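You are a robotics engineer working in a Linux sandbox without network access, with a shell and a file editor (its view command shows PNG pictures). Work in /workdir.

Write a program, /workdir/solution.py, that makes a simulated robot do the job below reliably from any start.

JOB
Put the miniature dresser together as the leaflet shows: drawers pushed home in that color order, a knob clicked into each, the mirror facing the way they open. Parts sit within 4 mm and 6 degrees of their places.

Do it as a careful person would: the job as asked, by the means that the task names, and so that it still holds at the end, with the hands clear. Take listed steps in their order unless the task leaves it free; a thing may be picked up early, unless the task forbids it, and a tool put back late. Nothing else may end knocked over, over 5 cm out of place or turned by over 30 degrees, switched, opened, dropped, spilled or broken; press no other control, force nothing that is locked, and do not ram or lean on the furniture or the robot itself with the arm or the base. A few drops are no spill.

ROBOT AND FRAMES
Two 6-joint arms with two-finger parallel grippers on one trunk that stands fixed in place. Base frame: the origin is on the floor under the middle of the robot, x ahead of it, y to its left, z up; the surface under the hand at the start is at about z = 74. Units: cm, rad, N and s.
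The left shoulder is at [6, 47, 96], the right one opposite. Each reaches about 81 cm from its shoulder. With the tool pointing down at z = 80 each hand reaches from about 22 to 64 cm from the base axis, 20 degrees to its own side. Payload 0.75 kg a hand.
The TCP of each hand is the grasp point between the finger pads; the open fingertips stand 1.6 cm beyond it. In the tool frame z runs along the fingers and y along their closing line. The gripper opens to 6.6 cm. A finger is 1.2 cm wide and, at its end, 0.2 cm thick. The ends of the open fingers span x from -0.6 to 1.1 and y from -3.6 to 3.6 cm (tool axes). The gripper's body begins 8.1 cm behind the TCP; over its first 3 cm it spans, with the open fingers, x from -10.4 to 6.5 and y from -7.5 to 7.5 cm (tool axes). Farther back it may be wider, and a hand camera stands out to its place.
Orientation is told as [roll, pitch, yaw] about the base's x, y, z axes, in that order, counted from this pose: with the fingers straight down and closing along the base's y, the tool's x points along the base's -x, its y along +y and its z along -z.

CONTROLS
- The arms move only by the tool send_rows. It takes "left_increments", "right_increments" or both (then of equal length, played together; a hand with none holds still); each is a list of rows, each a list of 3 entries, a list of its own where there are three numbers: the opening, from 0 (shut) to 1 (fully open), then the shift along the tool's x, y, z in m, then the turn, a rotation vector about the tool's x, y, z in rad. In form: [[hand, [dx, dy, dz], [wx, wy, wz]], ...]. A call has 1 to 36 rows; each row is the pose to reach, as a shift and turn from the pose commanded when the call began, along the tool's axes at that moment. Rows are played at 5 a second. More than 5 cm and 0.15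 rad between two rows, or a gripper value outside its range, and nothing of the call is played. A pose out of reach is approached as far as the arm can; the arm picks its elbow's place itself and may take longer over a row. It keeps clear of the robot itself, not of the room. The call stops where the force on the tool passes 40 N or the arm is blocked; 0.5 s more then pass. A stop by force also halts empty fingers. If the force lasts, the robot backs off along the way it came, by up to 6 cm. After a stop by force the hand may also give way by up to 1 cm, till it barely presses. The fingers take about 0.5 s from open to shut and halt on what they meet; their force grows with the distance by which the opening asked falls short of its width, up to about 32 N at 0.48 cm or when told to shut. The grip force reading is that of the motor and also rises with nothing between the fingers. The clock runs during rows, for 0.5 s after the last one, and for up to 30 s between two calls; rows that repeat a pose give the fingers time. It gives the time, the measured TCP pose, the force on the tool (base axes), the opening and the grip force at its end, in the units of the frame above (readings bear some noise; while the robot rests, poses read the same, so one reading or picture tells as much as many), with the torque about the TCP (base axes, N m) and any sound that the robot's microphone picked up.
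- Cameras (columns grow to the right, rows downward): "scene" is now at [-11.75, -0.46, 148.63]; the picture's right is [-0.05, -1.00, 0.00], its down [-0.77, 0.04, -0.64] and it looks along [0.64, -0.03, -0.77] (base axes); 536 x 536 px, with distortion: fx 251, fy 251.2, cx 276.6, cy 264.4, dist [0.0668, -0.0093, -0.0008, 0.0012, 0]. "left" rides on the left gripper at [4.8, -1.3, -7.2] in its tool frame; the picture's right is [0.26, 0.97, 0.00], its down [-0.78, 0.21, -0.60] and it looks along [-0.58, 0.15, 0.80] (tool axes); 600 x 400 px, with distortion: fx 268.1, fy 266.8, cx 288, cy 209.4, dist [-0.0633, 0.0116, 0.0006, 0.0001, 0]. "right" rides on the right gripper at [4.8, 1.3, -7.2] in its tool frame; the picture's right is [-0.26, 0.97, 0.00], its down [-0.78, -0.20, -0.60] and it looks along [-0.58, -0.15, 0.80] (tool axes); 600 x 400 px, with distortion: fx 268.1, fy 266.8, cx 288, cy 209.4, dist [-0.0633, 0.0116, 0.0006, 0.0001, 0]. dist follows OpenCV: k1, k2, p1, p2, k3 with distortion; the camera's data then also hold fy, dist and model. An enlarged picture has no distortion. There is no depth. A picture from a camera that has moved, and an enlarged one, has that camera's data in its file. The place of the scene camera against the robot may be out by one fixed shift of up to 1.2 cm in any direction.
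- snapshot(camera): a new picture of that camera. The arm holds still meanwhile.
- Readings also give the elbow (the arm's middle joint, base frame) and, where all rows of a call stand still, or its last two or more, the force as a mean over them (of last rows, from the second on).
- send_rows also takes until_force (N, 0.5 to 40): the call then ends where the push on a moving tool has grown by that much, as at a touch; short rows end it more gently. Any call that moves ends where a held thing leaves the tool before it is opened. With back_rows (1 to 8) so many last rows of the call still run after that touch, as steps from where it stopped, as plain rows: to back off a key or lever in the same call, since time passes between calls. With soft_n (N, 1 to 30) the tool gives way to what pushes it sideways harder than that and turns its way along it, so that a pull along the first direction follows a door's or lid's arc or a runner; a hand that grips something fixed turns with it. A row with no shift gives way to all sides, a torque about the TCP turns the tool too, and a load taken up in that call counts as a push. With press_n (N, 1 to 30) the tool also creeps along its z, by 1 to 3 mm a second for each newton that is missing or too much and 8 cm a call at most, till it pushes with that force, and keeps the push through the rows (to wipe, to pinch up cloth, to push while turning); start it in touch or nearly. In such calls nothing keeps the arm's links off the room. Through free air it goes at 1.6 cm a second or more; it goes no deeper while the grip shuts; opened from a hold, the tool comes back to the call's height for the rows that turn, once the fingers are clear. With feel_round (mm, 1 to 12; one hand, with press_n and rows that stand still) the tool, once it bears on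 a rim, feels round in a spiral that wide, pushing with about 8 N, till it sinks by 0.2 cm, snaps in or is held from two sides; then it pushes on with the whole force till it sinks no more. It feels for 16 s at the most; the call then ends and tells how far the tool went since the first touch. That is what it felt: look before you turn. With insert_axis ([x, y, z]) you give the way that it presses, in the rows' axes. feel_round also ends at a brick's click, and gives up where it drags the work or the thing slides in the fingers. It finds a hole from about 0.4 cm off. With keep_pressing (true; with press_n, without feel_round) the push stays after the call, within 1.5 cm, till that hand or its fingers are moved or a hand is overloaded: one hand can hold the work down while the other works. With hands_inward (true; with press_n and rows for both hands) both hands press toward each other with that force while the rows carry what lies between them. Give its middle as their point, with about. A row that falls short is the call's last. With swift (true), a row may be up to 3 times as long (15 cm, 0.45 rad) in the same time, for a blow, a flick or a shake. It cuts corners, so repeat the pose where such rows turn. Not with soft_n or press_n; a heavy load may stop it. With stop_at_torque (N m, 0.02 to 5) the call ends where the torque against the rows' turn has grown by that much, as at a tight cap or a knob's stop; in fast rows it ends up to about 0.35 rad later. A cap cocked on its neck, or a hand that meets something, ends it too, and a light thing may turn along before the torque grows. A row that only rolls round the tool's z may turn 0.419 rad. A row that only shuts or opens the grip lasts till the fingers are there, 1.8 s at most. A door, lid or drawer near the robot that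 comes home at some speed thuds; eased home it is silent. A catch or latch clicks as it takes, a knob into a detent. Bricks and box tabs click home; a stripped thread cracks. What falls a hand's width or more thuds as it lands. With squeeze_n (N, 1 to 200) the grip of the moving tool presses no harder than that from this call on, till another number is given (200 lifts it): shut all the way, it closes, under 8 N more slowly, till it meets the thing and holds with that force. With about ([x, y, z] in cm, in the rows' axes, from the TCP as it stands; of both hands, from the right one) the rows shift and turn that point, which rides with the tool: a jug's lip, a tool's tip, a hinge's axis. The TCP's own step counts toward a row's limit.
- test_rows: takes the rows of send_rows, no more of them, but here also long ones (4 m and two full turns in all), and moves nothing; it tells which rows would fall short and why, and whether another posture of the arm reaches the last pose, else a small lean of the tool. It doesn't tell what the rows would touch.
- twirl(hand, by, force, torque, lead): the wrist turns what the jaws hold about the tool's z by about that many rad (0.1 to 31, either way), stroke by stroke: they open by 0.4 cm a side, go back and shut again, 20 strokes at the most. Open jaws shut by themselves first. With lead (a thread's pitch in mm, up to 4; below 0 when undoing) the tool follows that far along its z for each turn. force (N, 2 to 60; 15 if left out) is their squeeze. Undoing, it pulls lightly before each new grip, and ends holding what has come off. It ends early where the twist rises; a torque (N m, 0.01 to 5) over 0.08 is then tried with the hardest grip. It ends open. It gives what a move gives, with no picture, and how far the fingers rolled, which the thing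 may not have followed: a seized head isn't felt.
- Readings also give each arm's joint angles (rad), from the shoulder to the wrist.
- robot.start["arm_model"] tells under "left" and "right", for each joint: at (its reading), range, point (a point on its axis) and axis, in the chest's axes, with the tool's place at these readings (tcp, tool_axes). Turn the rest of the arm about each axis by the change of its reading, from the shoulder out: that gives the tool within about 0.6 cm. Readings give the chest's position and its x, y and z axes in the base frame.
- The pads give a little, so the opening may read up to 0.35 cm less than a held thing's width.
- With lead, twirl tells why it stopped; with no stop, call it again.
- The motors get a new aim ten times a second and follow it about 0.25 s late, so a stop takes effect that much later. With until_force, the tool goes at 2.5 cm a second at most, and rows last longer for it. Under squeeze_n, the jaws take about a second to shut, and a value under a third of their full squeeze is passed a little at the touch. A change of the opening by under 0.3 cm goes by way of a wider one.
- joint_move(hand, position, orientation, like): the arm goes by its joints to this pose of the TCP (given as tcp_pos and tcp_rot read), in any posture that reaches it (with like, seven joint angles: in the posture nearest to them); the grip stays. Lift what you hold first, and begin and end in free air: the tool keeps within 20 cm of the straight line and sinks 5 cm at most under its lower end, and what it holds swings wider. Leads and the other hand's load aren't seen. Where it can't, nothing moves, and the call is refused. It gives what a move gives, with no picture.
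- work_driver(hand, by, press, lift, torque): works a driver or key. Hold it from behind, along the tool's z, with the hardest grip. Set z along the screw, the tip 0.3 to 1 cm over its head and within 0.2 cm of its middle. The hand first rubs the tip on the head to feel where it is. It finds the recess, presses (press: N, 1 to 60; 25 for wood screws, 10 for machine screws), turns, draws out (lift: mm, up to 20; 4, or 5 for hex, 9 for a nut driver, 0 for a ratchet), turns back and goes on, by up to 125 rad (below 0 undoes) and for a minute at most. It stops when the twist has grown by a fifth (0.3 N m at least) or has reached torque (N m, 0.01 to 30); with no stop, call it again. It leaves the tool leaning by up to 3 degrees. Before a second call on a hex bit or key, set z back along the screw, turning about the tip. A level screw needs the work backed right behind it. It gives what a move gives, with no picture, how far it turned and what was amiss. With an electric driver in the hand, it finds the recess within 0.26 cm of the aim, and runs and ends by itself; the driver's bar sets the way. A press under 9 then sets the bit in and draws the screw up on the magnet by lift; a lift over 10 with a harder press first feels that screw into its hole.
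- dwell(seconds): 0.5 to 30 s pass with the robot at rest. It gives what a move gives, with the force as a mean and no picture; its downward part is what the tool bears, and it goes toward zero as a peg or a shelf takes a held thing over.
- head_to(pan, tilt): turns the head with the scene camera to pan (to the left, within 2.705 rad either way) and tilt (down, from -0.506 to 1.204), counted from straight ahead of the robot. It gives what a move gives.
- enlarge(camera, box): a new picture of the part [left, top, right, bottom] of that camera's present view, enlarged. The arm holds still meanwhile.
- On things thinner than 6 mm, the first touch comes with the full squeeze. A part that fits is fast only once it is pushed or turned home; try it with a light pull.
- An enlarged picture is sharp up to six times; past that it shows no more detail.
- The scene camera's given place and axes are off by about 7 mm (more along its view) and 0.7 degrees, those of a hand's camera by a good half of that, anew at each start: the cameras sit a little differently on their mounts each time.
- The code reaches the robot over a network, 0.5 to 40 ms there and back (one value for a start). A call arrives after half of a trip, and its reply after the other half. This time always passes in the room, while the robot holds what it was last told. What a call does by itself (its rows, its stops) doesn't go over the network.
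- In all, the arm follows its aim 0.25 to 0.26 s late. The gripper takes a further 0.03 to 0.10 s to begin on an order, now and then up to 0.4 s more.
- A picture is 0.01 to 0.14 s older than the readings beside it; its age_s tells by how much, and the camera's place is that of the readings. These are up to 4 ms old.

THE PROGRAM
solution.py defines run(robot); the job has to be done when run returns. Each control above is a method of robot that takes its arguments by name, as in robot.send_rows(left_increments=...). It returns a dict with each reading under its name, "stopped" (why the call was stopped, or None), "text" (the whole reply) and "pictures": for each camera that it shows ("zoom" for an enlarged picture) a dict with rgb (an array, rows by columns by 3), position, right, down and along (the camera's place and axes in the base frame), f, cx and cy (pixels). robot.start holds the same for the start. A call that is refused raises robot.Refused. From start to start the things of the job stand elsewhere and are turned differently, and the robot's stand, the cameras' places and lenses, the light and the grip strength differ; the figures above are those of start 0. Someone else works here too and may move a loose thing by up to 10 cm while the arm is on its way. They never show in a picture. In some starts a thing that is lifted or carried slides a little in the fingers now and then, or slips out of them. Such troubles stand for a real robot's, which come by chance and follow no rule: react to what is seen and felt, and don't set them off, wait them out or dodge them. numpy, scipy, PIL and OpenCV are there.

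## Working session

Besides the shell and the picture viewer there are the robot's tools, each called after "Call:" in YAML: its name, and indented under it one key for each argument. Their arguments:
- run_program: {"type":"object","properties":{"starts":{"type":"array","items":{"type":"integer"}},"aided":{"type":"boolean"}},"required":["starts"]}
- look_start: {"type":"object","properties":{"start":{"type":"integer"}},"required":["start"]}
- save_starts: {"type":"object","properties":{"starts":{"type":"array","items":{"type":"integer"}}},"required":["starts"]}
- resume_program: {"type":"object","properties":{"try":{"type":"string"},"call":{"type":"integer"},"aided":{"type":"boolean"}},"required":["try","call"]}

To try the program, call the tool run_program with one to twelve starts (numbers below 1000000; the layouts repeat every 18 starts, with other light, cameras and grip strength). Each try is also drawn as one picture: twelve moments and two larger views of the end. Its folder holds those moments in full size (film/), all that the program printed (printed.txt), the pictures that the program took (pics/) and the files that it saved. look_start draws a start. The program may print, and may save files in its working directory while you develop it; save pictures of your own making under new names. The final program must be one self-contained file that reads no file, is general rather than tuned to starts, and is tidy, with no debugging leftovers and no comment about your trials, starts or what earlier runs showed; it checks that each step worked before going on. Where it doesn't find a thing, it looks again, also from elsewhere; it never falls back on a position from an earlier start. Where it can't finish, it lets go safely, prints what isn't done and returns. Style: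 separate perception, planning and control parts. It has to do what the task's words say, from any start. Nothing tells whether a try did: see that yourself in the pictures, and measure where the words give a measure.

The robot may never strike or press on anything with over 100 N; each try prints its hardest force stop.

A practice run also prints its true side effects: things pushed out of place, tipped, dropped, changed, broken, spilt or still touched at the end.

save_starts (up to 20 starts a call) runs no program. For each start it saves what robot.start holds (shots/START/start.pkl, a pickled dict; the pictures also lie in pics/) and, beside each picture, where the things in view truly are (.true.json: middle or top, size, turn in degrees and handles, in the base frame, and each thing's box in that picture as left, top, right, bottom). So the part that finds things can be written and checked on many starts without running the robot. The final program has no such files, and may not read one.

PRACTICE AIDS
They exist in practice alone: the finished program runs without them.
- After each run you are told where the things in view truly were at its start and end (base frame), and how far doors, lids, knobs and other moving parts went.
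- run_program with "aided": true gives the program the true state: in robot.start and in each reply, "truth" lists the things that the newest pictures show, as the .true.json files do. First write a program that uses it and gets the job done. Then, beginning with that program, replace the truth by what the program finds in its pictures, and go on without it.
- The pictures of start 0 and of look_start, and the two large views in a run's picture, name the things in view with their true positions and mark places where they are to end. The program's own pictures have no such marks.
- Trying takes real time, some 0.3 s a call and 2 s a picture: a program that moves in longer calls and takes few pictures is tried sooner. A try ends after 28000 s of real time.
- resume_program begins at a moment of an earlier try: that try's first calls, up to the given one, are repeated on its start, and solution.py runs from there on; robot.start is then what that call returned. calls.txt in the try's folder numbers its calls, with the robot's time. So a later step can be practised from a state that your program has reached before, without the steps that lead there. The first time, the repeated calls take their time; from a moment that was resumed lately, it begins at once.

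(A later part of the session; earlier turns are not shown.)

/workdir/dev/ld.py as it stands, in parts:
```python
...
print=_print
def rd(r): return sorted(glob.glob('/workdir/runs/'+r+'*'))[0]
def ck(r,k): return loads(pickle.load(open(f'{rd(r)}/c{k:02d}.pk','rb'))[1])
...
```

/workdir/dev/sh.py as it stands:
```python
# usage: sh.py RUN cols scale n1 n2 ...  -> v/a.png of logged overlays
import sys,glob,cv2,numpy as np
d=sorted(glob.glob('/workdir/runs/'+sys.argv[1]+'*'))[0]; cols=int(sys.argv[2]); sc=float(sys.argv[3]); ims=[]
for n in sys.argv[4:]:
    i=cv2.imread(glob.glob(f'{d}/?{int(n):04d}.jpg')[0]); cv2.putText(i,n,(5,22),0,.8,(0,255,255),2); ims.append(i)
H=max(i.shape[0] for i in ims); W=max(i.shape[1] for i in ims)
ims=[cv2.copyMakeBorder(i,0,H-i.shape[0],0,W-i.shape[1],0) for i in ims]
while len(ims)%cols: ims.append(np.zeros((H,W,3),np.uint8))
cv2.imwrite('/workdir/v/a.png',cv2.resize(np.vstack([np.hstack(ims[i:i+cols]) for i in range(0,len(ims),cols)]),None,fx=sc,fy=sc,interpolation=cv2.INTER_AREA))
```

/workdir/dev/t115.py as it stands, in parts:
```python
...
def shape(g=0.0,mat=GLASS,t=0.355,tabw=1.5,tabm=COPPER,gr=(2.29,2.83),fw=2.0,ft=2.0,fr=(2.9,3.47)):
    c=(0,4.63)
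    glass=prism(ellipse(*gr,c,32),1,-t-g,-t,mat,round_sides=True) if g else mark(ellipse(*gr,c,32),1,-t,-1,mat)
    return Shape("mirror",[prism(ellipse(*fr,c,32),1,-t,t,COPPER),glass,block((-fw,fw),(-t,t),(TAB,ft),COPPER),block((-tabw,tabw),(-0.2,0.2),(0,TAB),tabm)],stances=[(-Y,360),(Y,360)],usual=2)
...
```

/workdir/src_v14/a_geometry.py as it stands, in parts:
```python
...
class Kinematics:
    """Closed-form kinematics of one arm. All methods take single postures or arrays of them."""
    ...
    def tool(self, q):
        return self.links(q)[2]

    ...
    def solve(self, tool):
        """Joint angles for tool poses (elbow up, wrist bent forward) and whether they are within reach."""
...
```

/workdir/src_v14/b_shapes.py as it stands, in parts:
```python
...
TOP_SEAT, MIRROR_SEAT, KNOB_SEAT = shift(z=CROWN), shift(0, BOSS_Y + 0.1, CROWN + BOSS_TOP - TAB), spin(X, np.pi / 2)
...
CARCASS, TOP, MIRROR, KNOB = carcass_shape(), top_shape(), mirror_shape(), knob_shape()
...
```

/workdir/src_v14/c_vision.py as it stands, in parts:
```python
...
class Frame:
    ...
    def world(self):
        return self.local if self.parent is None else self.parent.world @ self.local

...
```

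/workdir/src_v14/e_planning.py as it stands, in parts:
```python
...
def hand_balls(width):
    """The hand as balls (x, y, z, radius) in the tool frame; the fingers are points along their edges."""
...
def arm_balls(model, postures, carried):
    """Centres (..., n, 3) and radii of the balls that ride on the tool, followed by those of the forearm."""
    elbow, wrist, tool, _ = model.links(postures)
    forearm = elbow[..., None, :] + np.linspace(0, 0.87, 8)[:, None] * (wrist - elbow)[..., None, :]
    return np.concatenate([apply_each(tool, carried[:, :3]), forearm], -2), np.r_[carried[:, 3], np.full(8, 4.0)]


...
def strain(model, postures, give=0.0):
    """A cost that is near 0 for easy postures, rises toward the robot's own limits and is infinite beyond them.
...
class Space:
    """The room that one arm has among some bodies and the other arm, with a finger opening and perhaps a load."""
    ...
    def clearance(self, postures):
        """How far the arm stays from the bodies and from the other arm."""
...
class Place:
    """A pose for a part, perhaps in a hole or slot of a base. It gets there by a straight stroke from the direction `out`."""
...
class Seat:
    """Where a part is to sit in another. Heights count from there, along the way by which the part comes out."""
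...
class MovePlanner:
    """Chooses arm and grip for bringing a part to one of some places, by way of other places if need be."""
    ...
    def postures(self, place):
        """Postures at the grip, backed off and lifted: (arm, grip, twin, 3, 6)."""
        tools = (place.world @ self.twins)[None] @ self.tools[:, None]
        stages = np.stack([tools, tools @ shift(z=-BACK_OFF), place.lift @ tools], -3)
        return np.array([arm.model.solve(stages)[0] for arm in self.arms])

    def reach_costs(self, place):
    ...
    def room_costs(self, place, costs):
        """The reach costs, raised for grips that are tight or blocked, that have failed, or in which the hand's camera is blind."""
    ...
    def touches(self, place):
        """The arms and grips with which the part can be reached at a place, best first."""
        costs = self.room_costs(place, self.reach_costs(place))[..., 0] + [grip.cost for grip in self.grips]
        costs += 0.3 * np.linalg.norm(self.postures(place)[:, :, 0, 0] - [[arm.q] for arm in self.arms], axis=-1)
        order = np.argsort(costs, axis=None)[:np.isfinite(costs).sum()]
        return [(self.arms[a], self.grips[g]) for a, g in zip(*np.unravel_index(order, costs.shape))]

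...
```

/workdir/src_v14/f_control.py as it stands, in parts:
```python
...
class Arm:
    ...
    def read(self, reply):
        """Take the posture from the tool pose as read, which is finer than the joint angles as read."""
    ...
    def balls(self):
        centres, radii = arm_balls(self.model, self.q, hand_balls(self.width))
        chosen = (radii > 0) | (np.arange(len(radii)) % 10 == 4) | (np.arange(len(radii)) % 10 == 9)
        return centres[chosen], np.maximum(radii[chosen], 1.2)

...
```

```bash
cd /workdir; export OMP_NUM_THREADS=1; cat > dev/t116.py <<'E'
exec(open('/workdir/dev/ld.py').read())
r=sys.argv[1]; a,b=int(sys.argv[2]),int(sys.argv[3]); key=sys.argv[4]
S,log=pickle.load(open(rd(r)+'/log.pkl','rb'))
K={s:Kinematics(s,(0,0,96)) for s in ('left','right')}
for n,side,q0,aim0,aims,q,load,res,f in S:
    if a<=n<=b:
        t0,t1,t=[K[side].tool(x) for x in (q0,aims[-1],q)]
        print(n,side,'from',t0[:3,3],'aim',t1[:3,3],'got',t[:3,3],'lag',(aims[-1]-q)*1000,f,'q',q)
for m,name,kw,rep in log:
    if a<=m<=b and name=='send_rows':
        print(m,[(t['name'][:5],t['centre'],t['yaw'],t['tilt']) for t in rep.get('truth') or () if any(k in t['name'] for k in key.split(','))])
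E
python dev/t116.py 031_start64 488 492 blue; python dev/t116.py 031_start69 423 427 blue; python dev/sh.py 031_start64 2 1 489;  cp v/a.png v/b.png; python - <<'E'
import cv2,numpy as np
a=cv2.imread('/workdir/runs/031_start64/s0487.jpg'); a=a[:,a.shape[1]//3:a.shape[1]*5//6]; b=cv2.imread('/workdir/runs/031_start64/l0489.jpg')
b=cv2.resize(b,None,fx=a.shape[0]/b.shape[0],fy=a.shape[0]/b.shape[0]); cv2.imwrite('/workdir/v/a.png',np.hstack([a,b]))
E
```

```text
488 right from [ 25.9  -40.79 109.97] aim [ 35.81 -18.49  83.03] got [ 35.47 -18.82  82.54] lag [  0.72  -5.49 -14.42   3.71   3.18   2.66] [-9.4, -8.2, 1.4] q [0.57 0.81 1.31 0.4  1.69 0.53]
490 right from [ 35.47 -18.82  82.54] aim [ 32.2  -18.76  79.44] got [ 32.74 -18.68  80.27] lag [  6.65   8.35  19.36  -0.65 -21.8  -20.25] [5.1, 2.0, 17.8] q [0.6  0.79 1.44 0.43 1.58 0.5 ]
492 right from [ 32.74 -18.68  80.27] aim [ 36.06 -18.73  83.13] got [ 35.55 -18.75  82.62] lag [ -5.68 -10.12  -8.72  -1.5   -0.93   0.86] [-10.9, -6.1, 2.1] q [0.57 0.81 1.3  0.4  1.69 0.53]
488 [('blue ', [30.4, -14.2, 78.4], -90.0, 0)]
490 [('blue ', [30.4, -14.2, 78.4], -90.0, 0)]
492 [('blue ', [30.4, -14.2, 78.4], -90.0, 0)]
423 right from [ 25.99 -40.99 109.95] aim [ 36.07 -17.95  83.74] got [ 35.97 -18.38  83.06] lag [  5.67 -11.6   -9.36   4.23   3.46   1.78] [-10.4, -7.6, 2.0] q [0.57 0.88 1.18 0.41 1.82 0.49]
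425 right from [ 35.97 -18.38  83.06] aim [ 33.13 -17.72  81.33] got [ 34.   -18.21  81.61] lag [ 23.29  -2.28  15.22  -1.51 -12.52   4.34] [5.1, -0.9, 11.0] q [0.59 0.83 1.32 0.44 1.7  0.45]
427 right from [ 34.   -18.21  81.61] aim [ 36.43 -18.35  83.77] got [ 35.94 -18.44  83.08] lag [ -3.9   -9.27 -15.67  -1.1    7.25   4.05] [-12.0, -6.9, 2.6] q [0.57 0.87 1.19 0.41 1.81 0.49]
423 [('blue ', [30.6, -12.9, 78.4], -89.0, 0)]
425 [('blue ', [30.6, -12.9, 78.4], -89.0, 0)]
427 [('blue ', [30.6, -12.9, 78.4], -89.0, 0)]
```

View /workdir/v/a.png

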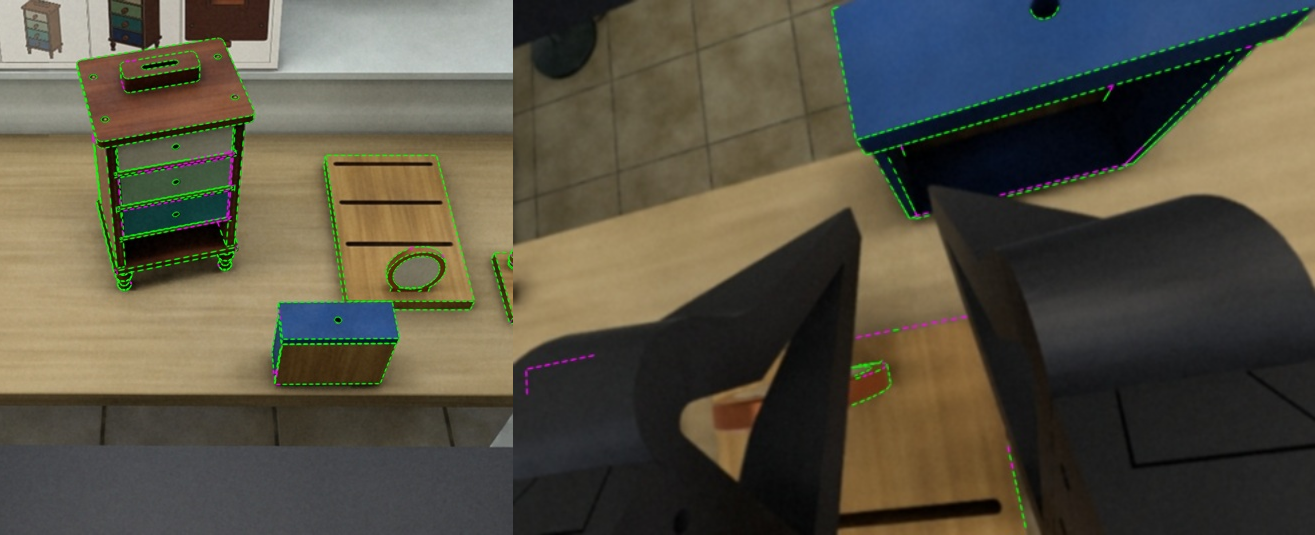

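```bash
cd /workdir; export OMP_NUM_THREADS=1; cat > dev/t117.py <<'E'
exec(open('/workdir/dev/ld.py').read())
job=ck('031_start56',50); W=job.worker; S=job.scene; L,R=W.arms
print(R.held, R.tool[:3,3])
T=MovePlanner(S,[L],S.top).touches(Place(S.top.world,3.0))
print(len(T))
for _,g in T:
    t=S.top.world@g.tool; q=L.model.solve(t[None])[0]
    print(t[:3,2],t[:3,0],strain(L.model,q),Space(L.model,[],4.2,R.balls()).clearance(q))
knob=R.held
for d in S.drawers[:2]:
  place=Seat(d,KNOB_SEAT,KNOB).place()
  P=MovePlanner(S,[R],knob); c=P.room_costs(place,P.reach_costs(place))[0]+np.array([g.cost for g in P.grips])[:,None]; Q=P.postures(place)[0]
  rows=[]
  for g,t in zip(*np.nonzero(np.isfinite(c))):
    ce,ra=arm_balls(R.model,Q[g,t,0],hand_balls(1.7)); ch=(ra>0)|(np.arange(len(ra))%10==4)|(np.arange(len(ra))%10==9)
    rooms=[Space(L.model,[],4.2,(ce[ch],np.maximum(ra[ch],1.2))).clearance(L.model.solve((S.top.world@gg.tool)[None])[0])[0] for _,gg in T]
    tool=place.world@P.twins[t]@P.grips[g].tool
    rows.append((c[g,t],max(rooms),tool[:3,2],tool[:3,0]))
  rows.sort(key=lambda r:r[0]); print(d.name,len(rows),sum(r[1]>2 for r in rows))
  for r in rows[:4]+[r for r in rows if r[1]>2][:4]: print('%.1f %.1f'%r[:2],*r[2:])
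E
python dev/t117.py
```

```text
<__main__.Frame object at 0x7f04b5517110> [37.44 -9.65 89.71]
0Traceback (most recent call last):
  File "/workdir/dev/t117.py", line 18, in <module>
    rows.append((c[g,t],max(rooms),tool[:3,2],tool[:3,0]))
                        ~~~^^^^^^^
ValueError: max() iterable argument is empty
```

```bash
cd /workdir; cp -r src src_v14b 2>/dev/null; sed -n '/^class Frame/,/^class View/p' src/c_vision.py; grep -n "def \|^class " src/c_vision.py | sed -n '20,70p'; cat dev/ed.py
```

```text
class Frame:
    """A node in the tree of poses. It may carry a shape, and may be uncertain."""

    def __init__(self, local, parent=None, shape=None, name=None):
        self.local, self.parent, self.shape = np.array(local, float), parent, shape
        self.name = name or (shape.name if shape else "")

    @property
    def world(self):
        return self.local if self.parent is None else self.parent.world @ self.local

    def put(self, world):
        self.local = trued(world if self.parent is None else inverse(self.parent.world) @ world)

    def attach(self, parent):
        world = self.world
        self.parent = parent
        self.put(world)

    def under(self, other):
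        return self is other or (self.parent is not None and self.parent.under(other))

    @property
    def middle(self):
        return apply(self.world, self.shape.centre) if self.shape else self.world[:3, 3]


class Obstacles:
    """The boxes of some bodies, for measuring distances (which are cut off at FAR)."""

    FAR = 8.0

    def __init__(self, bodies):
        worlds = np.array([body.world for body in bodies for _ in body.shape.boxes]).reshape(-1, 4, 4)
        boxes = np.array([box for body in bodies for box in body.shape.boxes]).reshape(-1, 2, 3)
        self.axes, self.halves = worlds[:, :3, :3], (boxes[:, 1] - boxes[:, 0]) / 2
        self.centres = worlds[:, :3, 3] + np.einsum("bij,bj->bi", self.axes, boxes.mean(1))
        self.spans = np.einsum("bij,bj->bi", np.abs(self.axes), self.halves) + self.FAR

    def distance(self, points):
        flat = points.reshape(-1, 3)
        nearest, low, high = np.full(len(flat), self.FAR), flat.min(0), flat.max(0)
        for k in np.flatnonzero(((self.centres + self.spans > low) & (self.centres - self.spans < high)).all(1)):
            x, y, z = np.abs(self.axes[k].T @ (flat - self.centres[k]).T) - self.halves[k][:, None]
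            outside = np.sqrt(np.maximum(x, 0) ** 2 + np.maximum(y, 0) ** 2 + np.maximum(z, 0) ** 2)
            nearest = np.minimum(nearest, outside + np.minimum(np.maximum(np.maximum(x, y), z), 0))
        return nearest.reshape(points.shape[:-1])


class Freedom:
    """How far a frame may be off: standard deviations along and about given axes (cm, degrees), or a covariance.

    The jumps are larger steps, in the same terms, that the frame may have made all at once.
    """

    def __init__(self, node, shifts=0.0, turns=0.0, axes=None, pivot=None, covariance=None, jumps=()):
        self.node, self.prior, self.jumps = node, node.local.copy(), jumps
        axes = np.eye(3) if axes is None else axes[:3, :3]
        self.basis = inverse(node.world) @ pose(axes, node.middle if pivot is None else pivot)
        if covariance is None:
            self.root = np.diag(np.r_[np.broadcast_to(shifts, 3), np.radians(np.broadcast_to(turns, 3))])
        else:
            self.root = np.linalg.cholesky(covariance)
        self.value = np.zeros(6)

    def stepped(self, step):
        return trued(self.prior @ self.basis @ pose(turn(step[3:]), step[:3]) @ inverse(self.basis))

    def widened(self, factor, jump=None):
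        """A wider freedom, about the same pose or about where a jump leads."""
        wider = copy.copy(self)
        wider.root = factor * self.root
        if jump is not None:
            wider.prior = self.stepped(np.r_[jump[:3], np.radians(jump[3:])])
        wider.set(np.zeros(6))
        return wider

    def set(self, value):
        self.value = value
        self.node.local = self.stepped(self.root @ value)

    def motion(self, points):
        """How points riding on the frame move with each of the six values: (n, 6, 3)."""
        here = self.node.world @ self.basis
        axes = (here[:3, :3] @ turn(-self.root[3:] @ self.value)).T
        out = np.empty((len(points), 6, 3))
        out[:, :3] = axes
        out[:, 3:] = np.cross(axes[None], (points - here[:3, 3])[:, None])
        return self.root.T @ out


class View:
120:    def rays(self, pixels):
124:    def on_level(self, pixels, height):
128:    def inside(self, pixels, margin=3):
131:    def sample(self, pixels):
136:    def small(self, stride):
142:    def edge_map(self, stride, bearing):
159:    def material_map(self, stride, material):
165:def cast(eye, rays, bodies):
171:    def near(start, ways, centre, radius):
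197:def lit(colours):
202:class Outline:
205:    def __init__(self, view, body, scenery, budget=220, margin=4):
230:    def keep(self, mask):
234:    def sort_out(self, bodies, eye):
248:    def measure(self, reach):
275:    def flow(self, freedoms):
289:def sweep(outlines, reach, stride, count=1):
295:    def window(key, pixel):
322:class Fit:
325:    def __init__(self, views, bodies, freedoms, scenery):
330:    def values(self):
333:    def set(self, values):
337:    def linearise(self, reach, redraw=True):
351:    def support(self, steps, blur):
356:    def climb(self, steps, blurs):
372:    def search(self, reach, random, tries=1500):
387:    def polish(self, redraw=True):
392:    def slide(self, outlines, pixel_shift):
399:    def locate(self, view, reach, stride=3, count=3, reaches=(14, 7)):
416:    def solve(self):
427:    def restart(self, count, reaches):
436:    def run(self, reaches=(16, 8)):
442:    def match(self, body=None, view=None):
def sub(f,a,b,c=1):
    f='/workdir/'+(f if '/' in f else {'a':'src/a_geometry.py','b':'src/b_shapes.py','c':'src/c_vision.py','d':'src/d_finding.py','e':'src/e_planning.py','f':'src/f_control.py','g':'src/g_skills.py','h':'src/h_job.py','t':'dev/tail.py'}[f])
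    s=open(f).read(); assert s.count(a)>=1,('NOT FOUND',f,a); assert c==0 or s.count(a)==1,('MANY',f,a); open(f,'w').write(s.replace(a,b))
def cut(f,a,b,new):
    "replace from the start of a up to (not including) b"
    f='/workdir/'+(f if '/' in f else {'a':'src/a_geometry.py','b':'src/b_shapes.py','c':'src/c_vision.py','d':'src/d_finding.py','e':'src/e_planning.py','f':'src/f_control.py','g':'src/g_skills.py','h':'src/h_job.py','t':'dev/tail.py'}[f])
    s=open(f).read(); assert s.count(a)==1,('A',s.count(a),a); i=s.index(a); j=s.index(b,i+1) if b else len(s); open(f,'w').write(s[:i]+new+s[j:])
```

```bash
cd /workdir && ls src && wc src/* && cat dev/ed.py && cat src/g_skills.py
```

```text
a_geometry.py
b_shapes.py
c_vision.py
d_finding.py
e_planning.py
f_control.py
g_skills.py
h_job.py
   191    910   6965 src/a_geometry.py
   195   1566  11663 src/b_shapes.py
   450   2739  23856 src/c_vision.py
   417   3007  24901 src/d_finding.py
   560   4504  33899 src/e_planning.py
   390   2272  20414 src/f_control.py
   488   2660  24552 src/g_skills.py
   145    635   6617 src/h_job.py
  2836  18293 152867 total
def sub(f,a,b,c=1):
    f='/workdir/'+(f if '/' in f else {'a':'src/a_geometry.py','b':'src/b_shapes.py','c':'src/c_vision.py','d':'src/d_finding.py','e':'src/e_planning.py','f':'src/f_control.py','g':'src/g_skills.py','h':'src/h_job.py','t':'dev/tail.py'}[f])
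    s=open(f).read(); assert s.count(a)>=1,('NOT FOUND',f,a); assert c==0 or s.count(a)==1,('MANY',f,a); open(f,'w').write(s.replace(a,b))
def cut(f,a,b,new):
    "replace from the start of a up to (not including) b"
    f='/workdir/'+(f if '/' in f else {'a':'src/a_geometry.py','b':'src/b_shapes.py','c':'src/c_vision.py','d':'src/d_finding.py','e':'src/e_planning.py','f':'src/f_control.py','g':'src/g_skills.py','h':'src/h_job.py','t':'dev/tail.py'}[f])
    s=open(f).read(); assert s.count(a)==1,('A',s.count(a),a); i=s.index(a); j=s.index(b,i+1) if b else len(s); open(f,'w').write(s[:i]+new+s[j:])


# ======================================================================================
# Control: taking, carrying and fitting parts
# ======================================================================================

class Worker:
    """The skills that the job is made of. Each one checks its result and raises a Setback if that is wrong."""

    PARK = (26.0, 41.0, 110.0)

    def __init__(self, robot):
        self.scene = Scene()
        self.arms = [Arm(robot, side) for side in ("left", "right")]
        self.eyes = Eyes(robot, self.scene, self.arms)
        self.setbacks = 0

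    def other(self, arm):
        return self.arms[arm is self.arms[0]]

    def space(self, arm, width=None, part=None, tool=None, ignore=()):
        """The room for an arm that holds what it holds now, or else this part with the tool at this pose."""
        part = part or arm.held
        carried = self.scene.family(part) if part else []
        load = apply(inverse(arm.tool if tool is None else tool), skin(carried)) if carried else None
        bodies = [body for body in self.scene.solids() if body not in carried and body not in ignore]
        return Space(arm.model, bodies, max(arm.width, arm.opening) if width is None else width, self.other(arm).balls(), load)

    def travel(self, arm, posture):
        path = self.space(arm).route(arm.q, posture, (2.5, 1.3, 0.6, 0.0))
        if path is None:
            raise Setback(f"no free way for the {arm.side} arm")
        arm.refuge = None
        arm.follow(path[1:])

    def go(self, arm, tool):
        posture, reached = arm.model.solve(tool)
        if not reached:
            raise Setback(f"a pose is out of the {arm.side} arm's reach")
        self.travel(arm, posture)

    def park(self, arm):
        posture = arm.motors.solve(pose(TOOL_DOWN, np.multiply(self.PARK, (1, -arm.motors.sign, 1))))[0]
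        if np.abs(posture - arm.q).max() > 0.08:
            self.travel(arm, posture)

    def survey(self):
        for arm in self.arms:
            self.park(arm)
        self.eyes.survey()

    def get_ready(self):
        self.eyes.face_bench()
        for arm in self.arms:
            arm.synchronise()
        self.survey()

    def calibrate(self, arm):
        """Look at the things on this arm's side from some postures, each time the least certain one."""
        middles = np.array([body.middle for body in self.scene.anchors() if body.shape.radius > 3])
        target = middles[np.argsort(middles[:, 1] * arm.model.sign)[:5]].mean(0)
        ready, seen, tried = False, 0, []
        for _ in range(10):
            ready = ready or self.eyes.find_fingers(arm)
            seen += ready and self.eyes.look(arm) is not None
            if seen >= 4:
                return self.park(arm)
            tried.append(arm.q)
            postures = viewpoints(self.space(arm), arm.mount, target, (24, 30))[:120]
            worth = [math.sqrt(np.trace(arm.model.covariance(q)[3:, 3:])) * min(1, np.abs(q - tried).max(1).min())
                     / (4 + norm(q - arm.q)) for q in postures]
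            self.travel(arm, postures[np.argmax(worth)])
        raise Setback(f"the {arm.side} hand's camera does not make out the parts")

    def look_around(self, spots, enough, views):
        """Search these spots of the bench with the hands' cameras, the largest patch first, till `enough` holds."""
        for _ in range(views):
            if enough() or len(spots) < 3:
                return
            near = np.linalg.norm(spots[:, None] - spots, axis=2) < 9
            patch = near[near.sum(1).argmax()]
            options = [(arm, posture, spots_shown(self.scene, arm.model.tool(posture) @ arm.mount, spots)) for arm in self.arms if not arm.held
                       for posture in viewpoints(self.space(arm), arm.mount, spots[patch].mean(0), (22, 30))[:40]]
            if options:
                arm, posture, shown = max(options, key=lambda option: option[2].sum())
                with suppress(Setback):
                    self.park(self.other(arm))
                    self.travel(arm, posture)
                    self.eyes.search_by_hand(arm)
                patch = shown if shown.sum() > 2 else patch
            spots = spots[~patch]

    def look_behind(self, enough):
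        """Search where the scene camera cannot see."""
        spots = self.scene.open_spots()
        self.look_around(spots[~self.scene.in_sight(self.eyes.camera.world[:3, 3], spots)], enough, 6)

    def seek(self, parts):
        """Make sure that the place of one of these parts is known, and give those of which it is."""
        def found():
            return [part for part in parts if part in self.scene.known]

        if not found():
            self.survey()
            self.look_behind(found)
            self.look_around(self.scene.open_spots(), found, 8)
        if not found():
            raise Setback(f"the {parts[0].name} is not to be found")
        return found()

    def recover(self):
        """After a setback: come clear of the work, keep hold of a light part, and look at everything anew."""
        for arm in self.arms:
            with suppress(Setback):
                if arm.held:
                    self.check_hold(arm)
            if arm.held is self.scene.carcass:
                arm.refuge = shift(z=TABLE - apply(arm.held.world, CARCASS.hull)[:, 2].min()) @ arm.tool
                arm.withdraw()
                self.let_go(arm)
            elif arm.grip and not arm.held:
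                self.open_up(arm)
            arm.withdraw()
            arm.synchronise()
        self.survey()

    def leave_off(self):
        """Put back what the hands hold, and bring them clear."""
        for arm in self.arms:
            if part := arm.held:
                self.put(self.plan(part, self.stops(part)))
            self.park(arm)

    # ---- taking and setting down

    def stops(self, part, site=None):
        """Where a part can be put down for a while."""
        places = free_seats(self.scene, part) if part.shape in (KNOB, SHELF, MIRROR) else []
        return places if part.shape in (SHELF, MIRROR) else places + free_places(self.scene, part, self.setbacks, site)

    def plan(self, part, goals, stops=(), lift=3.0):
        """The best move for which the arm has room on the way."""
        holding = [arm for arm in self.arms if arm.held is part]
        if holding:
            planner = MovePlanner(self.scene, holding, part, [Grip(inverse(part.local), holding[0].width, holding[0].grip.opening, 0)])
            moves = itertools.chain(planner.onward(goals, True), planner.onward(stops, False))
        else:
            moves = MovePlanner(self.scene, self.arms, part).moves(goals, stops, lift, self.setbacks)
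        for move in itertools.islice(moves, 40):
            arm, tool = move.arm, move.start @ move.grip.tool
            space = self.space(arm, move.grip.width, part, tool, [self.scene.bench] * (part is self.scene.carcass))
            if part is self.scene.carcass:
                way = swing(space, part.shape.hull, move.grip, move.start, move.end)
            else:
                ends = arm.model.solve(np.array([shift(z=lift) @ tool, move.place.lift @ move.end @ move.grip.tool]))[0]
                way = space.route(*ends)
            if way is not None:
                return move
        raise NoPlan(f"no way to move the {part.name}")

    def sight(self, arm, part, shifts=0.5, yaw=4, close=None):
        """Measure a resting part's place with the hand's camera. A knob that this does not bear out is sought anew."""
        if self.eyes.look(arm, [sliding(part, shifts, yaw)], close) is None:
            if part.shape is KNOB:
                self.scene.forget(part)
            raise Setback(f"the {part.name} is not where it was thought to be")

    def in_hand(self, arm, scale=1.0):
        """The freedom of a part between the pads, where it may also have slid or swung."""
        down = -arm.tool[2, :3] * (1, 0, 1)
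        jumps = [(*slide, 0, 0, 0) for slide in (0.7 * down, 1.4 * down, 0.7 * Z, -0.7 * Z)] + [(0, 0, 0, 0, swing, 0) for swing in (12, -12, 24, -24, 36, -36)]
        return Freedom(arm.held, np.array([0.25, 0.05, 0.25]) * scale, np.array([1.5, 4, 1.5]) * scale, arm.tool, apply(arm.tool, PINCH), jumps=jumps)

    def pinch(self, arm, part, grip, base):
        """Close the fingers on a part, which is or rides on a base that rests on the bench."""
        arm.opening = grip.opening
        self.go(arm, part.world @ grip.tool @ shift(z=-BACK_OFF))
        self.sight(arm, base)
        if gap(arm.tool, part.world @ grip.tool @ shift(z=-BACK_OFF))[0] > 0.4:
            arm.straight(part.world @ grip.tool @ shift(z=0.7 - BACK_OFF))
            self.sight(arm, base, 0.2, 2)
        arm.refuge, tool = arm.tool, part.world @ grip.tool
        arm.failed_grips.append(tool)
        arm.straight(tool, 1.2)
        if gap(arm.tool, tool)[0] > 1.0:
            raise Setback(f"the hand is held up on its way to the {part.name}")
        arm.set_fingers(0)
        arm.grip, arm.pinched = grip, arm.width
        if not max(grip.width - 0.4, grip.width / 3) < arm.width < 1.1 * grip.width + 0.3:
            raise Setback(f"the fingers missed the {part.name}")
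        arm.failed_grips.pop()

    def take(self, part, move):
        arm, grip = move.arm, move.grip
        part.put(move.start)
        self.park(self.other(arm))
        self.pinch(arm, part, grip, part)
        error = difference(inverse(arm.tool) @ part.world @ grip.tool, np.eye(4)) * (1, 0, 1, 0, 1, 0)
        arm.held, arm.refuge = part, shift(z=3) @ arm.tool
        part.parent, part.local = arm.hand, moved(np.eye(4), error) @ inverse(grip.tool)

    def check_hold(self, arm):
        if arm.width < max(arm.pinched - 1.0, 0.4 * arm.pinched):
            part, arm.held, arm.servos.load = arm.held, None, 0.0
            self.scene.forget(part)
            raise Setback(f"the {part.name} slipped out of the fingers")

    def carry(self, arm, move, lift=3.0):
        """Lift the held part and bring it over its place."""
        arm.straight(shift(z=lift) @ arm.tool, 1.2)
        self.check_hold(arm)
        self.go(arm, move.place.lift @ move.end @ inverse(arm.held.local))
        arm.refuge = arm.tool
        self.check_hold(arm)

    def open_up(self, arm):
        arm.set_fingers(arm.grip.opening)
        arm.grip, arm.refuge = None, arm.tool @ shift(z=-BACK_OFF)
        arm.withdraw(1.5)

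    def let_go(self, arm, parent=None):
        part, arm.held, arm.servos.load = arm.held, None, 0.0
        part.attach(parent)
        self.open_up(arm)
        return part

    def lower(self, arm, world, press=0.15):
        """Bring the held part straight to a pose, and the aim a little farther down."""
        arm.straight(shift(z=-press) @ world @ inverse(arm.held.local), 0.8, free=False)

    def set_down(self, arm, move):
        self.eyes.look(arm, [self.in_hand(arm)], None if arm.held.shape is KNOB else apply(arm.held.world, arm.held.shape.hull))
        self.lower(arm, move.end)
        part = self.let_go(arm)
        part.put(settled(part.shape, move.end))
        with suppress(Setback):
            self.sight(arm, part)

    def swing_carcass(self, arm, move):
        carcass = arm.held
        arm.servos.load = 0.35 + 0.04 * (len(self.scene.family(carcass)) - 1)
        arm.model.loosen(2)
        space = self.space(arm, ignore=[self.scene.bench])
        poses = swing(space, carcass.shape.hull, move.grip, carcass.world, move.end)
        if poses is None:
            raise Setback("no room to turn the carcass")
        arm.through(poses @ inverse(carcass.local))
        self.check_hold(arm)
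        for scale in (1.5, 0.4):
            self.eyes.look(arm, [self.in_hand(arm, scale)], close=apply(carcass.world, carcass.shape.hull))
            swung = turn_vector(carcass.local @ move.grip.tool)[1]
            if abs(swung) > 0.12:
                self.rock_down(arm, move.end, swung)
                break
            arm.straight(shift(z=1.0) @ move.end @ inverse(carcass.local), 0.8, free=False)
        self.lower(arm, move.end, 0.3)
        self.let_go(arm).put(move.end)
        self.sight(arm, carcass, 0.7, 4, apply(carcass.world, carcass.shape.hull))

    def rock_down(self, arm, end, swung):
        """Set down a part that has swung in the pinch: first its lowest corner, then roll it over that so that it swings back."""
        part = arm.held
        part.local = shift(*PINCH) @ spin(Y, -swung) @ shift(*-PINCH) @ part.local
        tool, corners = end @ inverse(part.local), apply(end, part.shape.hull)
        turns = [turn(tool[:3, 1] * angle) for angle in np.linspace(swung, 0, math.ceil(abs(swung) / 0.04) + 1)]
        lever = apply(tool, PINCH) - corners[(corners @ turns[0][2]).argmin()]
        tools = [shift(*(rotation @ lever - lever - 0.15 * Z)) @ tool for rotation in turns]
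        arm.through(line(arm.tool, shift(z=0.8) @ tools[0], 0.8) + tools, free=False)

    def fetch(self, part, goals, stops=(), lift=3.0):
        """Take the part in a grip that suits one of the goals, after changes of grip at the stops if need be."""
        for _ in range(4):
            self.seek([part])
            move = self.plan(part, goals, stops, lift)
            if move.arm.held is not part:
                self.take(part, move)
            if move.last:
                return move
            self.put(move)
            self.survey()
        raise Setback(f"too many changes of grip on the {part.name}")

    def put(self, move):
        arm, base = move.arm, move.place.base
        if arm.held is self.scene.carcass:
            return self.swing_carcass(arm, move)
        self.carry(arm, move)
        if base is None:
            return self.set_down(arm, move)
        seat = Seat(base, inverse(base.world) @ move.place.world, arm.held.shape, move.twin)
        self.enter(arm, seat)
        self.press_home(arm, seat, press=0.1)
        self.let_go(arm).put(seat.pose(0))

    # ---- fitting parts together

    def sight_seat(self, arm, seat, scale=1.0):
        """Measure the held part against its seat."""
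        part = arm.held
        around = np.vstack([apply(world, part.shape.hull) for world in (part.world, seat.pose(0))])
        wide = np.vstack([around, apply(seat.base.world, seat.base.shape.hull)]) if part.shape.radius < 6 else around
        freedoms = [self.in_hand(arm, scale), sliding(seat.base, 0.3 * scale, 2 * scale, 0.04, 0.6)]
        if seat.frame.parent is not seat.base:
            freedoms.append(Freedom(seat.frame.parent, (0.08, 0.08, 0.04), 0.3, seat.base.world))
        if self.eyes.look(arm, freedoms, wide, around if part.shape is KNOB else None) is None:
            raise Setback(f"the {part.name} and its seat are not where they were thought to be")
        return seat.offset(part)

    def guide(self, arm, seat, way):
        """Lead the held part through poses, or offsets from its seat, in touch with other things."""
        poses = np.array([seat.pose(*step) if isinstance(step, tuple) else step for step in way])
        return arm.through(shift(*seat.allowance) @ poses @ inverse(arm.held.local), free=False)

    def align(self, arm, seat, offsets):
        """Bring the held part near to a pose before its seat, and measure it there."""
        part = arm.held
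        for k in range(3):
            self.sight_seat(arm, seat, 0.3 if k else 1.0)
            aim = seat.pose(*offsets)
            if gap(aim @ seat.tip, part.world @ seat.tip)[0] < 0.45:
                return
            self.guide(arm, seat, line(part.world, aim, 0.5, 0.03))

    def steer(self, arm, seat, offsets):
        """Run the held part up to a pose before its seat. If the readings show a miss, back off and allow for it."""
        part, aim = arm.held, seat.pose(*offsets)
        for k in range(4):
            if k:
                self.guide(arm, seat, [seat.pose(offsets[0] + height, *offsets[1:]) for height in (0.3, 0.7)])
            self.guide(arm, seat, line(part.world, aim, 0.25, 0.02))
            miss = ((part.world - aim) @ seat.tip)[:3, 3]
            miss -= seat.out * (seat.out @ miss)
            if norm(miss) < 0.08 or k == 3:
                return
            seat.allowance -= 0.8 * miss * min(1, 0.25 / norm(miss))

    def room_for_hand(self, arm, seat, heights):
        """How far the open hand would be from other things with the held part at these heights over its seat."""
        postures = arm.model.solve(np.array([seat.pose(height) for height in heights]) @ inverse(arm.held.local))[0]
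        rooms = Space(arm.model, self.scene.family(seat.base), arm.grip.opening).clearance(postures)
        return np.where(np.isfinite(strain(arm.model, postures, 0.1)), rooms, -np.inf)

    def advance(self, arm, seat, way, point):
        """Lead the held part along a way, and see whether this point along its width is then inside."""
        self.guide(arm, seat, way)
        seat.allowance *= 0
        with suppress(Setback):
            offset = self.sight_seat(arm, seat, 0.5)
            return offset[2] - point * offset[4] < seat.inside

    def enter(self, arm, seat):
        """Get the held part's tip into the mouth of its seat."""
        part = arm.held
        for attempt in range(len(seat.AIMS)):
            far, near, stages = seat.way_in(attempt)
            self.align(arm, seat, far)
            last, needed = (seat.release + 0.45, 0.1) if seat.release else (0, -0.3)
            if self.room_for_hand(arm, seat, [far[0], last]).min() < needed:
                raise Setback(f"the {part.name} has shifted in the fingers")
            self.steer(arm, seat, near)
            if all(self.advance(arm, seat, *stage) for stage in stages):
                return
            self.guide(arm, seat, line(part.world, shift(*(2.0 * seat.out)) @ part.world, 0.5))
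        raise Setback(f"the {part.name} does not go in")

    def press_home(self, arm, seat, height=0.0, press=0.5):
        """Slide the held part down to a height over its seat, and put the aim a little lower."""
        now = seat.offset(arm.held)[2]
        self.guide(arm, seat, [(h,) for h in np.r_[np.arange(now - 0.5, height + 0.5, -0.7), np.arange(min(now, height + 0.5), height - press, -0.2), height - press]])
        if press:
            self.guide(arm, seat, [(height,)])

    def bring(self, part, base, local):
        """Take a part and bring it before its seat on the base."""
        move = self.fetch(part, [Seat(base, local, part.shape).place()], self.stops(part))
        self.carry(move.arm, move)
        return move.arm, Seat(base, local, part.shape, move.twin)

    def put_aside(self, part, site):
        """Bring a drawer or a knob off the site. If few grips can take it, more places have to be tried."""
        if part.parent is None and np.isinf(MovePlanner(self.scene, self.arms, part).effort()):
            raise NoPlan(f"no way to take the {part.name}")
        try:
            move = self.fetch(part, self.stops(part, site), self.stops(part))
        except NoPlan:
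            move = self.fetch(part, free_places(self.scene, part, self.setbacks, site, 250))
        self.put(move)

    def fit(self, part, base, local):
        """Take a part, put it into its seat on the base and let go."""
        arm, seat = self.bring(part, base, local)
        self.enter(arm, seat)
        self.press_home(arm, seat)
        if self.sight_seat(arm, seat, 0.5)[2] > HOME:
            raise Setback(f"the {part.name} does not go home")
        self.let_go(arm, base).local = local

    def start_drawer(self, drawer):
        """Put a drawer into its bay as far as the fingers allow, and let go."""
        local = self.scene.bays[drawer]
        arm, seat = self.bring(drawer, self.scene.carcass, local)
        self.enter(arm, seat)
        heights = np.arange(seat.release + 0.3, 2.9, -0.1)
        room = self.room_for_hand(arm, seat, heights)
        self.press_home(arm, seat, heights[max(0, np.minimum.accumulate(room > 0.2).sum() - 1)], 0.0)
        height = self.sight_seat(arm, seat, 0.5)[2]
        if height > seat.release + 0.5:
            raise Setback(f"the {drawer.name} drawer sticks")
        droop = np.interp(height, (3.6, 4.0, 5.6), (0, 0.13, 0.19))
        self.let_go(arm, seat.base).local = local @ shift(z=-2) @ spin(X, droop) @ shift(0, -height, 2)

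    def sight_drawer(self, arm, drawer, seat, spread):
        """How far a drawer stands out of its bay."""
        carcass = seat.base
        loose = Freedom(drawer, (0.1, spread, 0.12), (0.3 + 3 * spread, 0.3, 0.5 + spread), carcass.world)
        if self.eyes.look(arm, [loose, sliding(carcass, 0.3, 2)], apply(carcass.world, CARCASS.hull)) is None:
            raise Setback(f"the {drawer.name} drawer is not where it was thought to be")
        return seat.offset(drawer)[2]

    def face_front(self, part):
        """Bring the shut fingers of one hand before a shelf or a drawer that stands out."""
        seat = Seat(self.scene.carcass, self.scene.bays[part], part.shape)
        height = seat.offset(part)[2] + 2.5
        planner = MovePlanner(self.scene, self.arms, part, pokes_of(part.shape))
        planner.others = [body for body in planner.others if body not in self.scene.bays or not body.under(seat.base)]
        pokes = planner.touches(Place(seat.pose(0), height, 0, seat.out))
        if not pokes:
            raise NoPlan(f"no way to push the {part.name}")
        arm, poke = pokes[self.setbacks % len(pokes)]
        self.park(self.other(arm))
        arm.opening = 0.0
        self.go(arm, seat.pose(height) @ poke.tool)
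        arm.refuge = arm.tool
        return arm, poke, seat

    def shove(self, arm, poke, seat, height, wiggle):
        """Push a part in from this height, with a wiggle at the end so that its front does not catch.

        The dresser leans a little under the push. It is let back slowly, so that nothing in it slides out.
        """
        way = [seat.pose(h, 0, -0.12 * max(h - 2.5, 0)) for h in np.arange(height + 1.0, 1.3, -0.5)]
        way += [seat.pose(h, wiggle * (1, 1, -1, -1)[k % 4]) for k, h in enumerate(np.arange(1.3, -0.45, -0.1))]
        way += [seat.pose(h) for h in np.r_[-0.45, np.arange(-0.45, 1.3, 0.1), 1.6, 2.2, 3.0]]
        arm.straight(way[0] @ poke.tool)
        arm.through(np.array(way) @ poke.tool, free=False)

    def push_shelf(self, shelf):
        """Push a shelf back that has slid out. The next survey shows whether that is enough."""
        arm, poke, seat = self.face_front(shelf)
        self.sight(arm, seat.base, 0.3, 2, apply(seat.base.world, CARCASS.hull))
        self.shove(arm, poke, seat, seat.offset(shelf)[2], 0.0)
        shelf.local = seat.frame.local

    def push_drawer(self, drawer):
        arm, poke, seat = self.face_front(drawer)
        height = self.sight_drawer(arm, drawer, seat, 0.5)
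        for wiggle in (0.1, 0.25, 0.35):
            self.shove(arm, poke, seat, height, wiggle)
            drawer.local = seat.frame.local @ shift(y=-0.3)
            height = self.sight_drawer(arm, drawer, seat, 0.4)
            if height < HOME:
                drawer.local = seat.frame.local
                return
        raise Setback(f"the {drawer.name} drawer does not go home")

    def steady(self, arm):
        """Hold the dresser by its top and press it onto the bench."""
        top, room = self.scene.top, self.space(arm, 4.2)
        for _, grip in MovePlanner(self.scene, [arm], top).touches(Place(top.world, 3.0)):
            if Space(arm.model, [], 4.2, room.other).clearance(arm.model.solve((top.world @ grip.tool)[None])[0])[0] > 2:
                self.pinch(arm, top, grip, self.scene.carcass)
                return arm.straight(shift(z=-0.5) @ arm.tool, 0.3, free=False)
        raise Setback("no room to hold the dresser")

    def click_in(self, knob, drawer):
        """Press a knob into a drawer till it snaps, while the other hand holds the dresser."""
        arm, seat = self.bring(knob, drawer, KNOB_SEAT)
        helper, snaps = self.other(arm), arm.snaps
        self.steady(helper)
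        self.enter(arm, seat)
        for height in np.arange(-0.3, -2.0, -0.3):
            if arm.snaps > snaps or self.guide(arm, seat, [(height + 0.15,), (height,)]):
                break
        arm.follow([arm.q], free=False)
        if arm.snaps == snaps:
            raise Setback(f"the knob does not click into the {drawer.name} drawer")
        self.let_go(arm, drawer).local = seat.frame.local
        self.open_up(helper)
```

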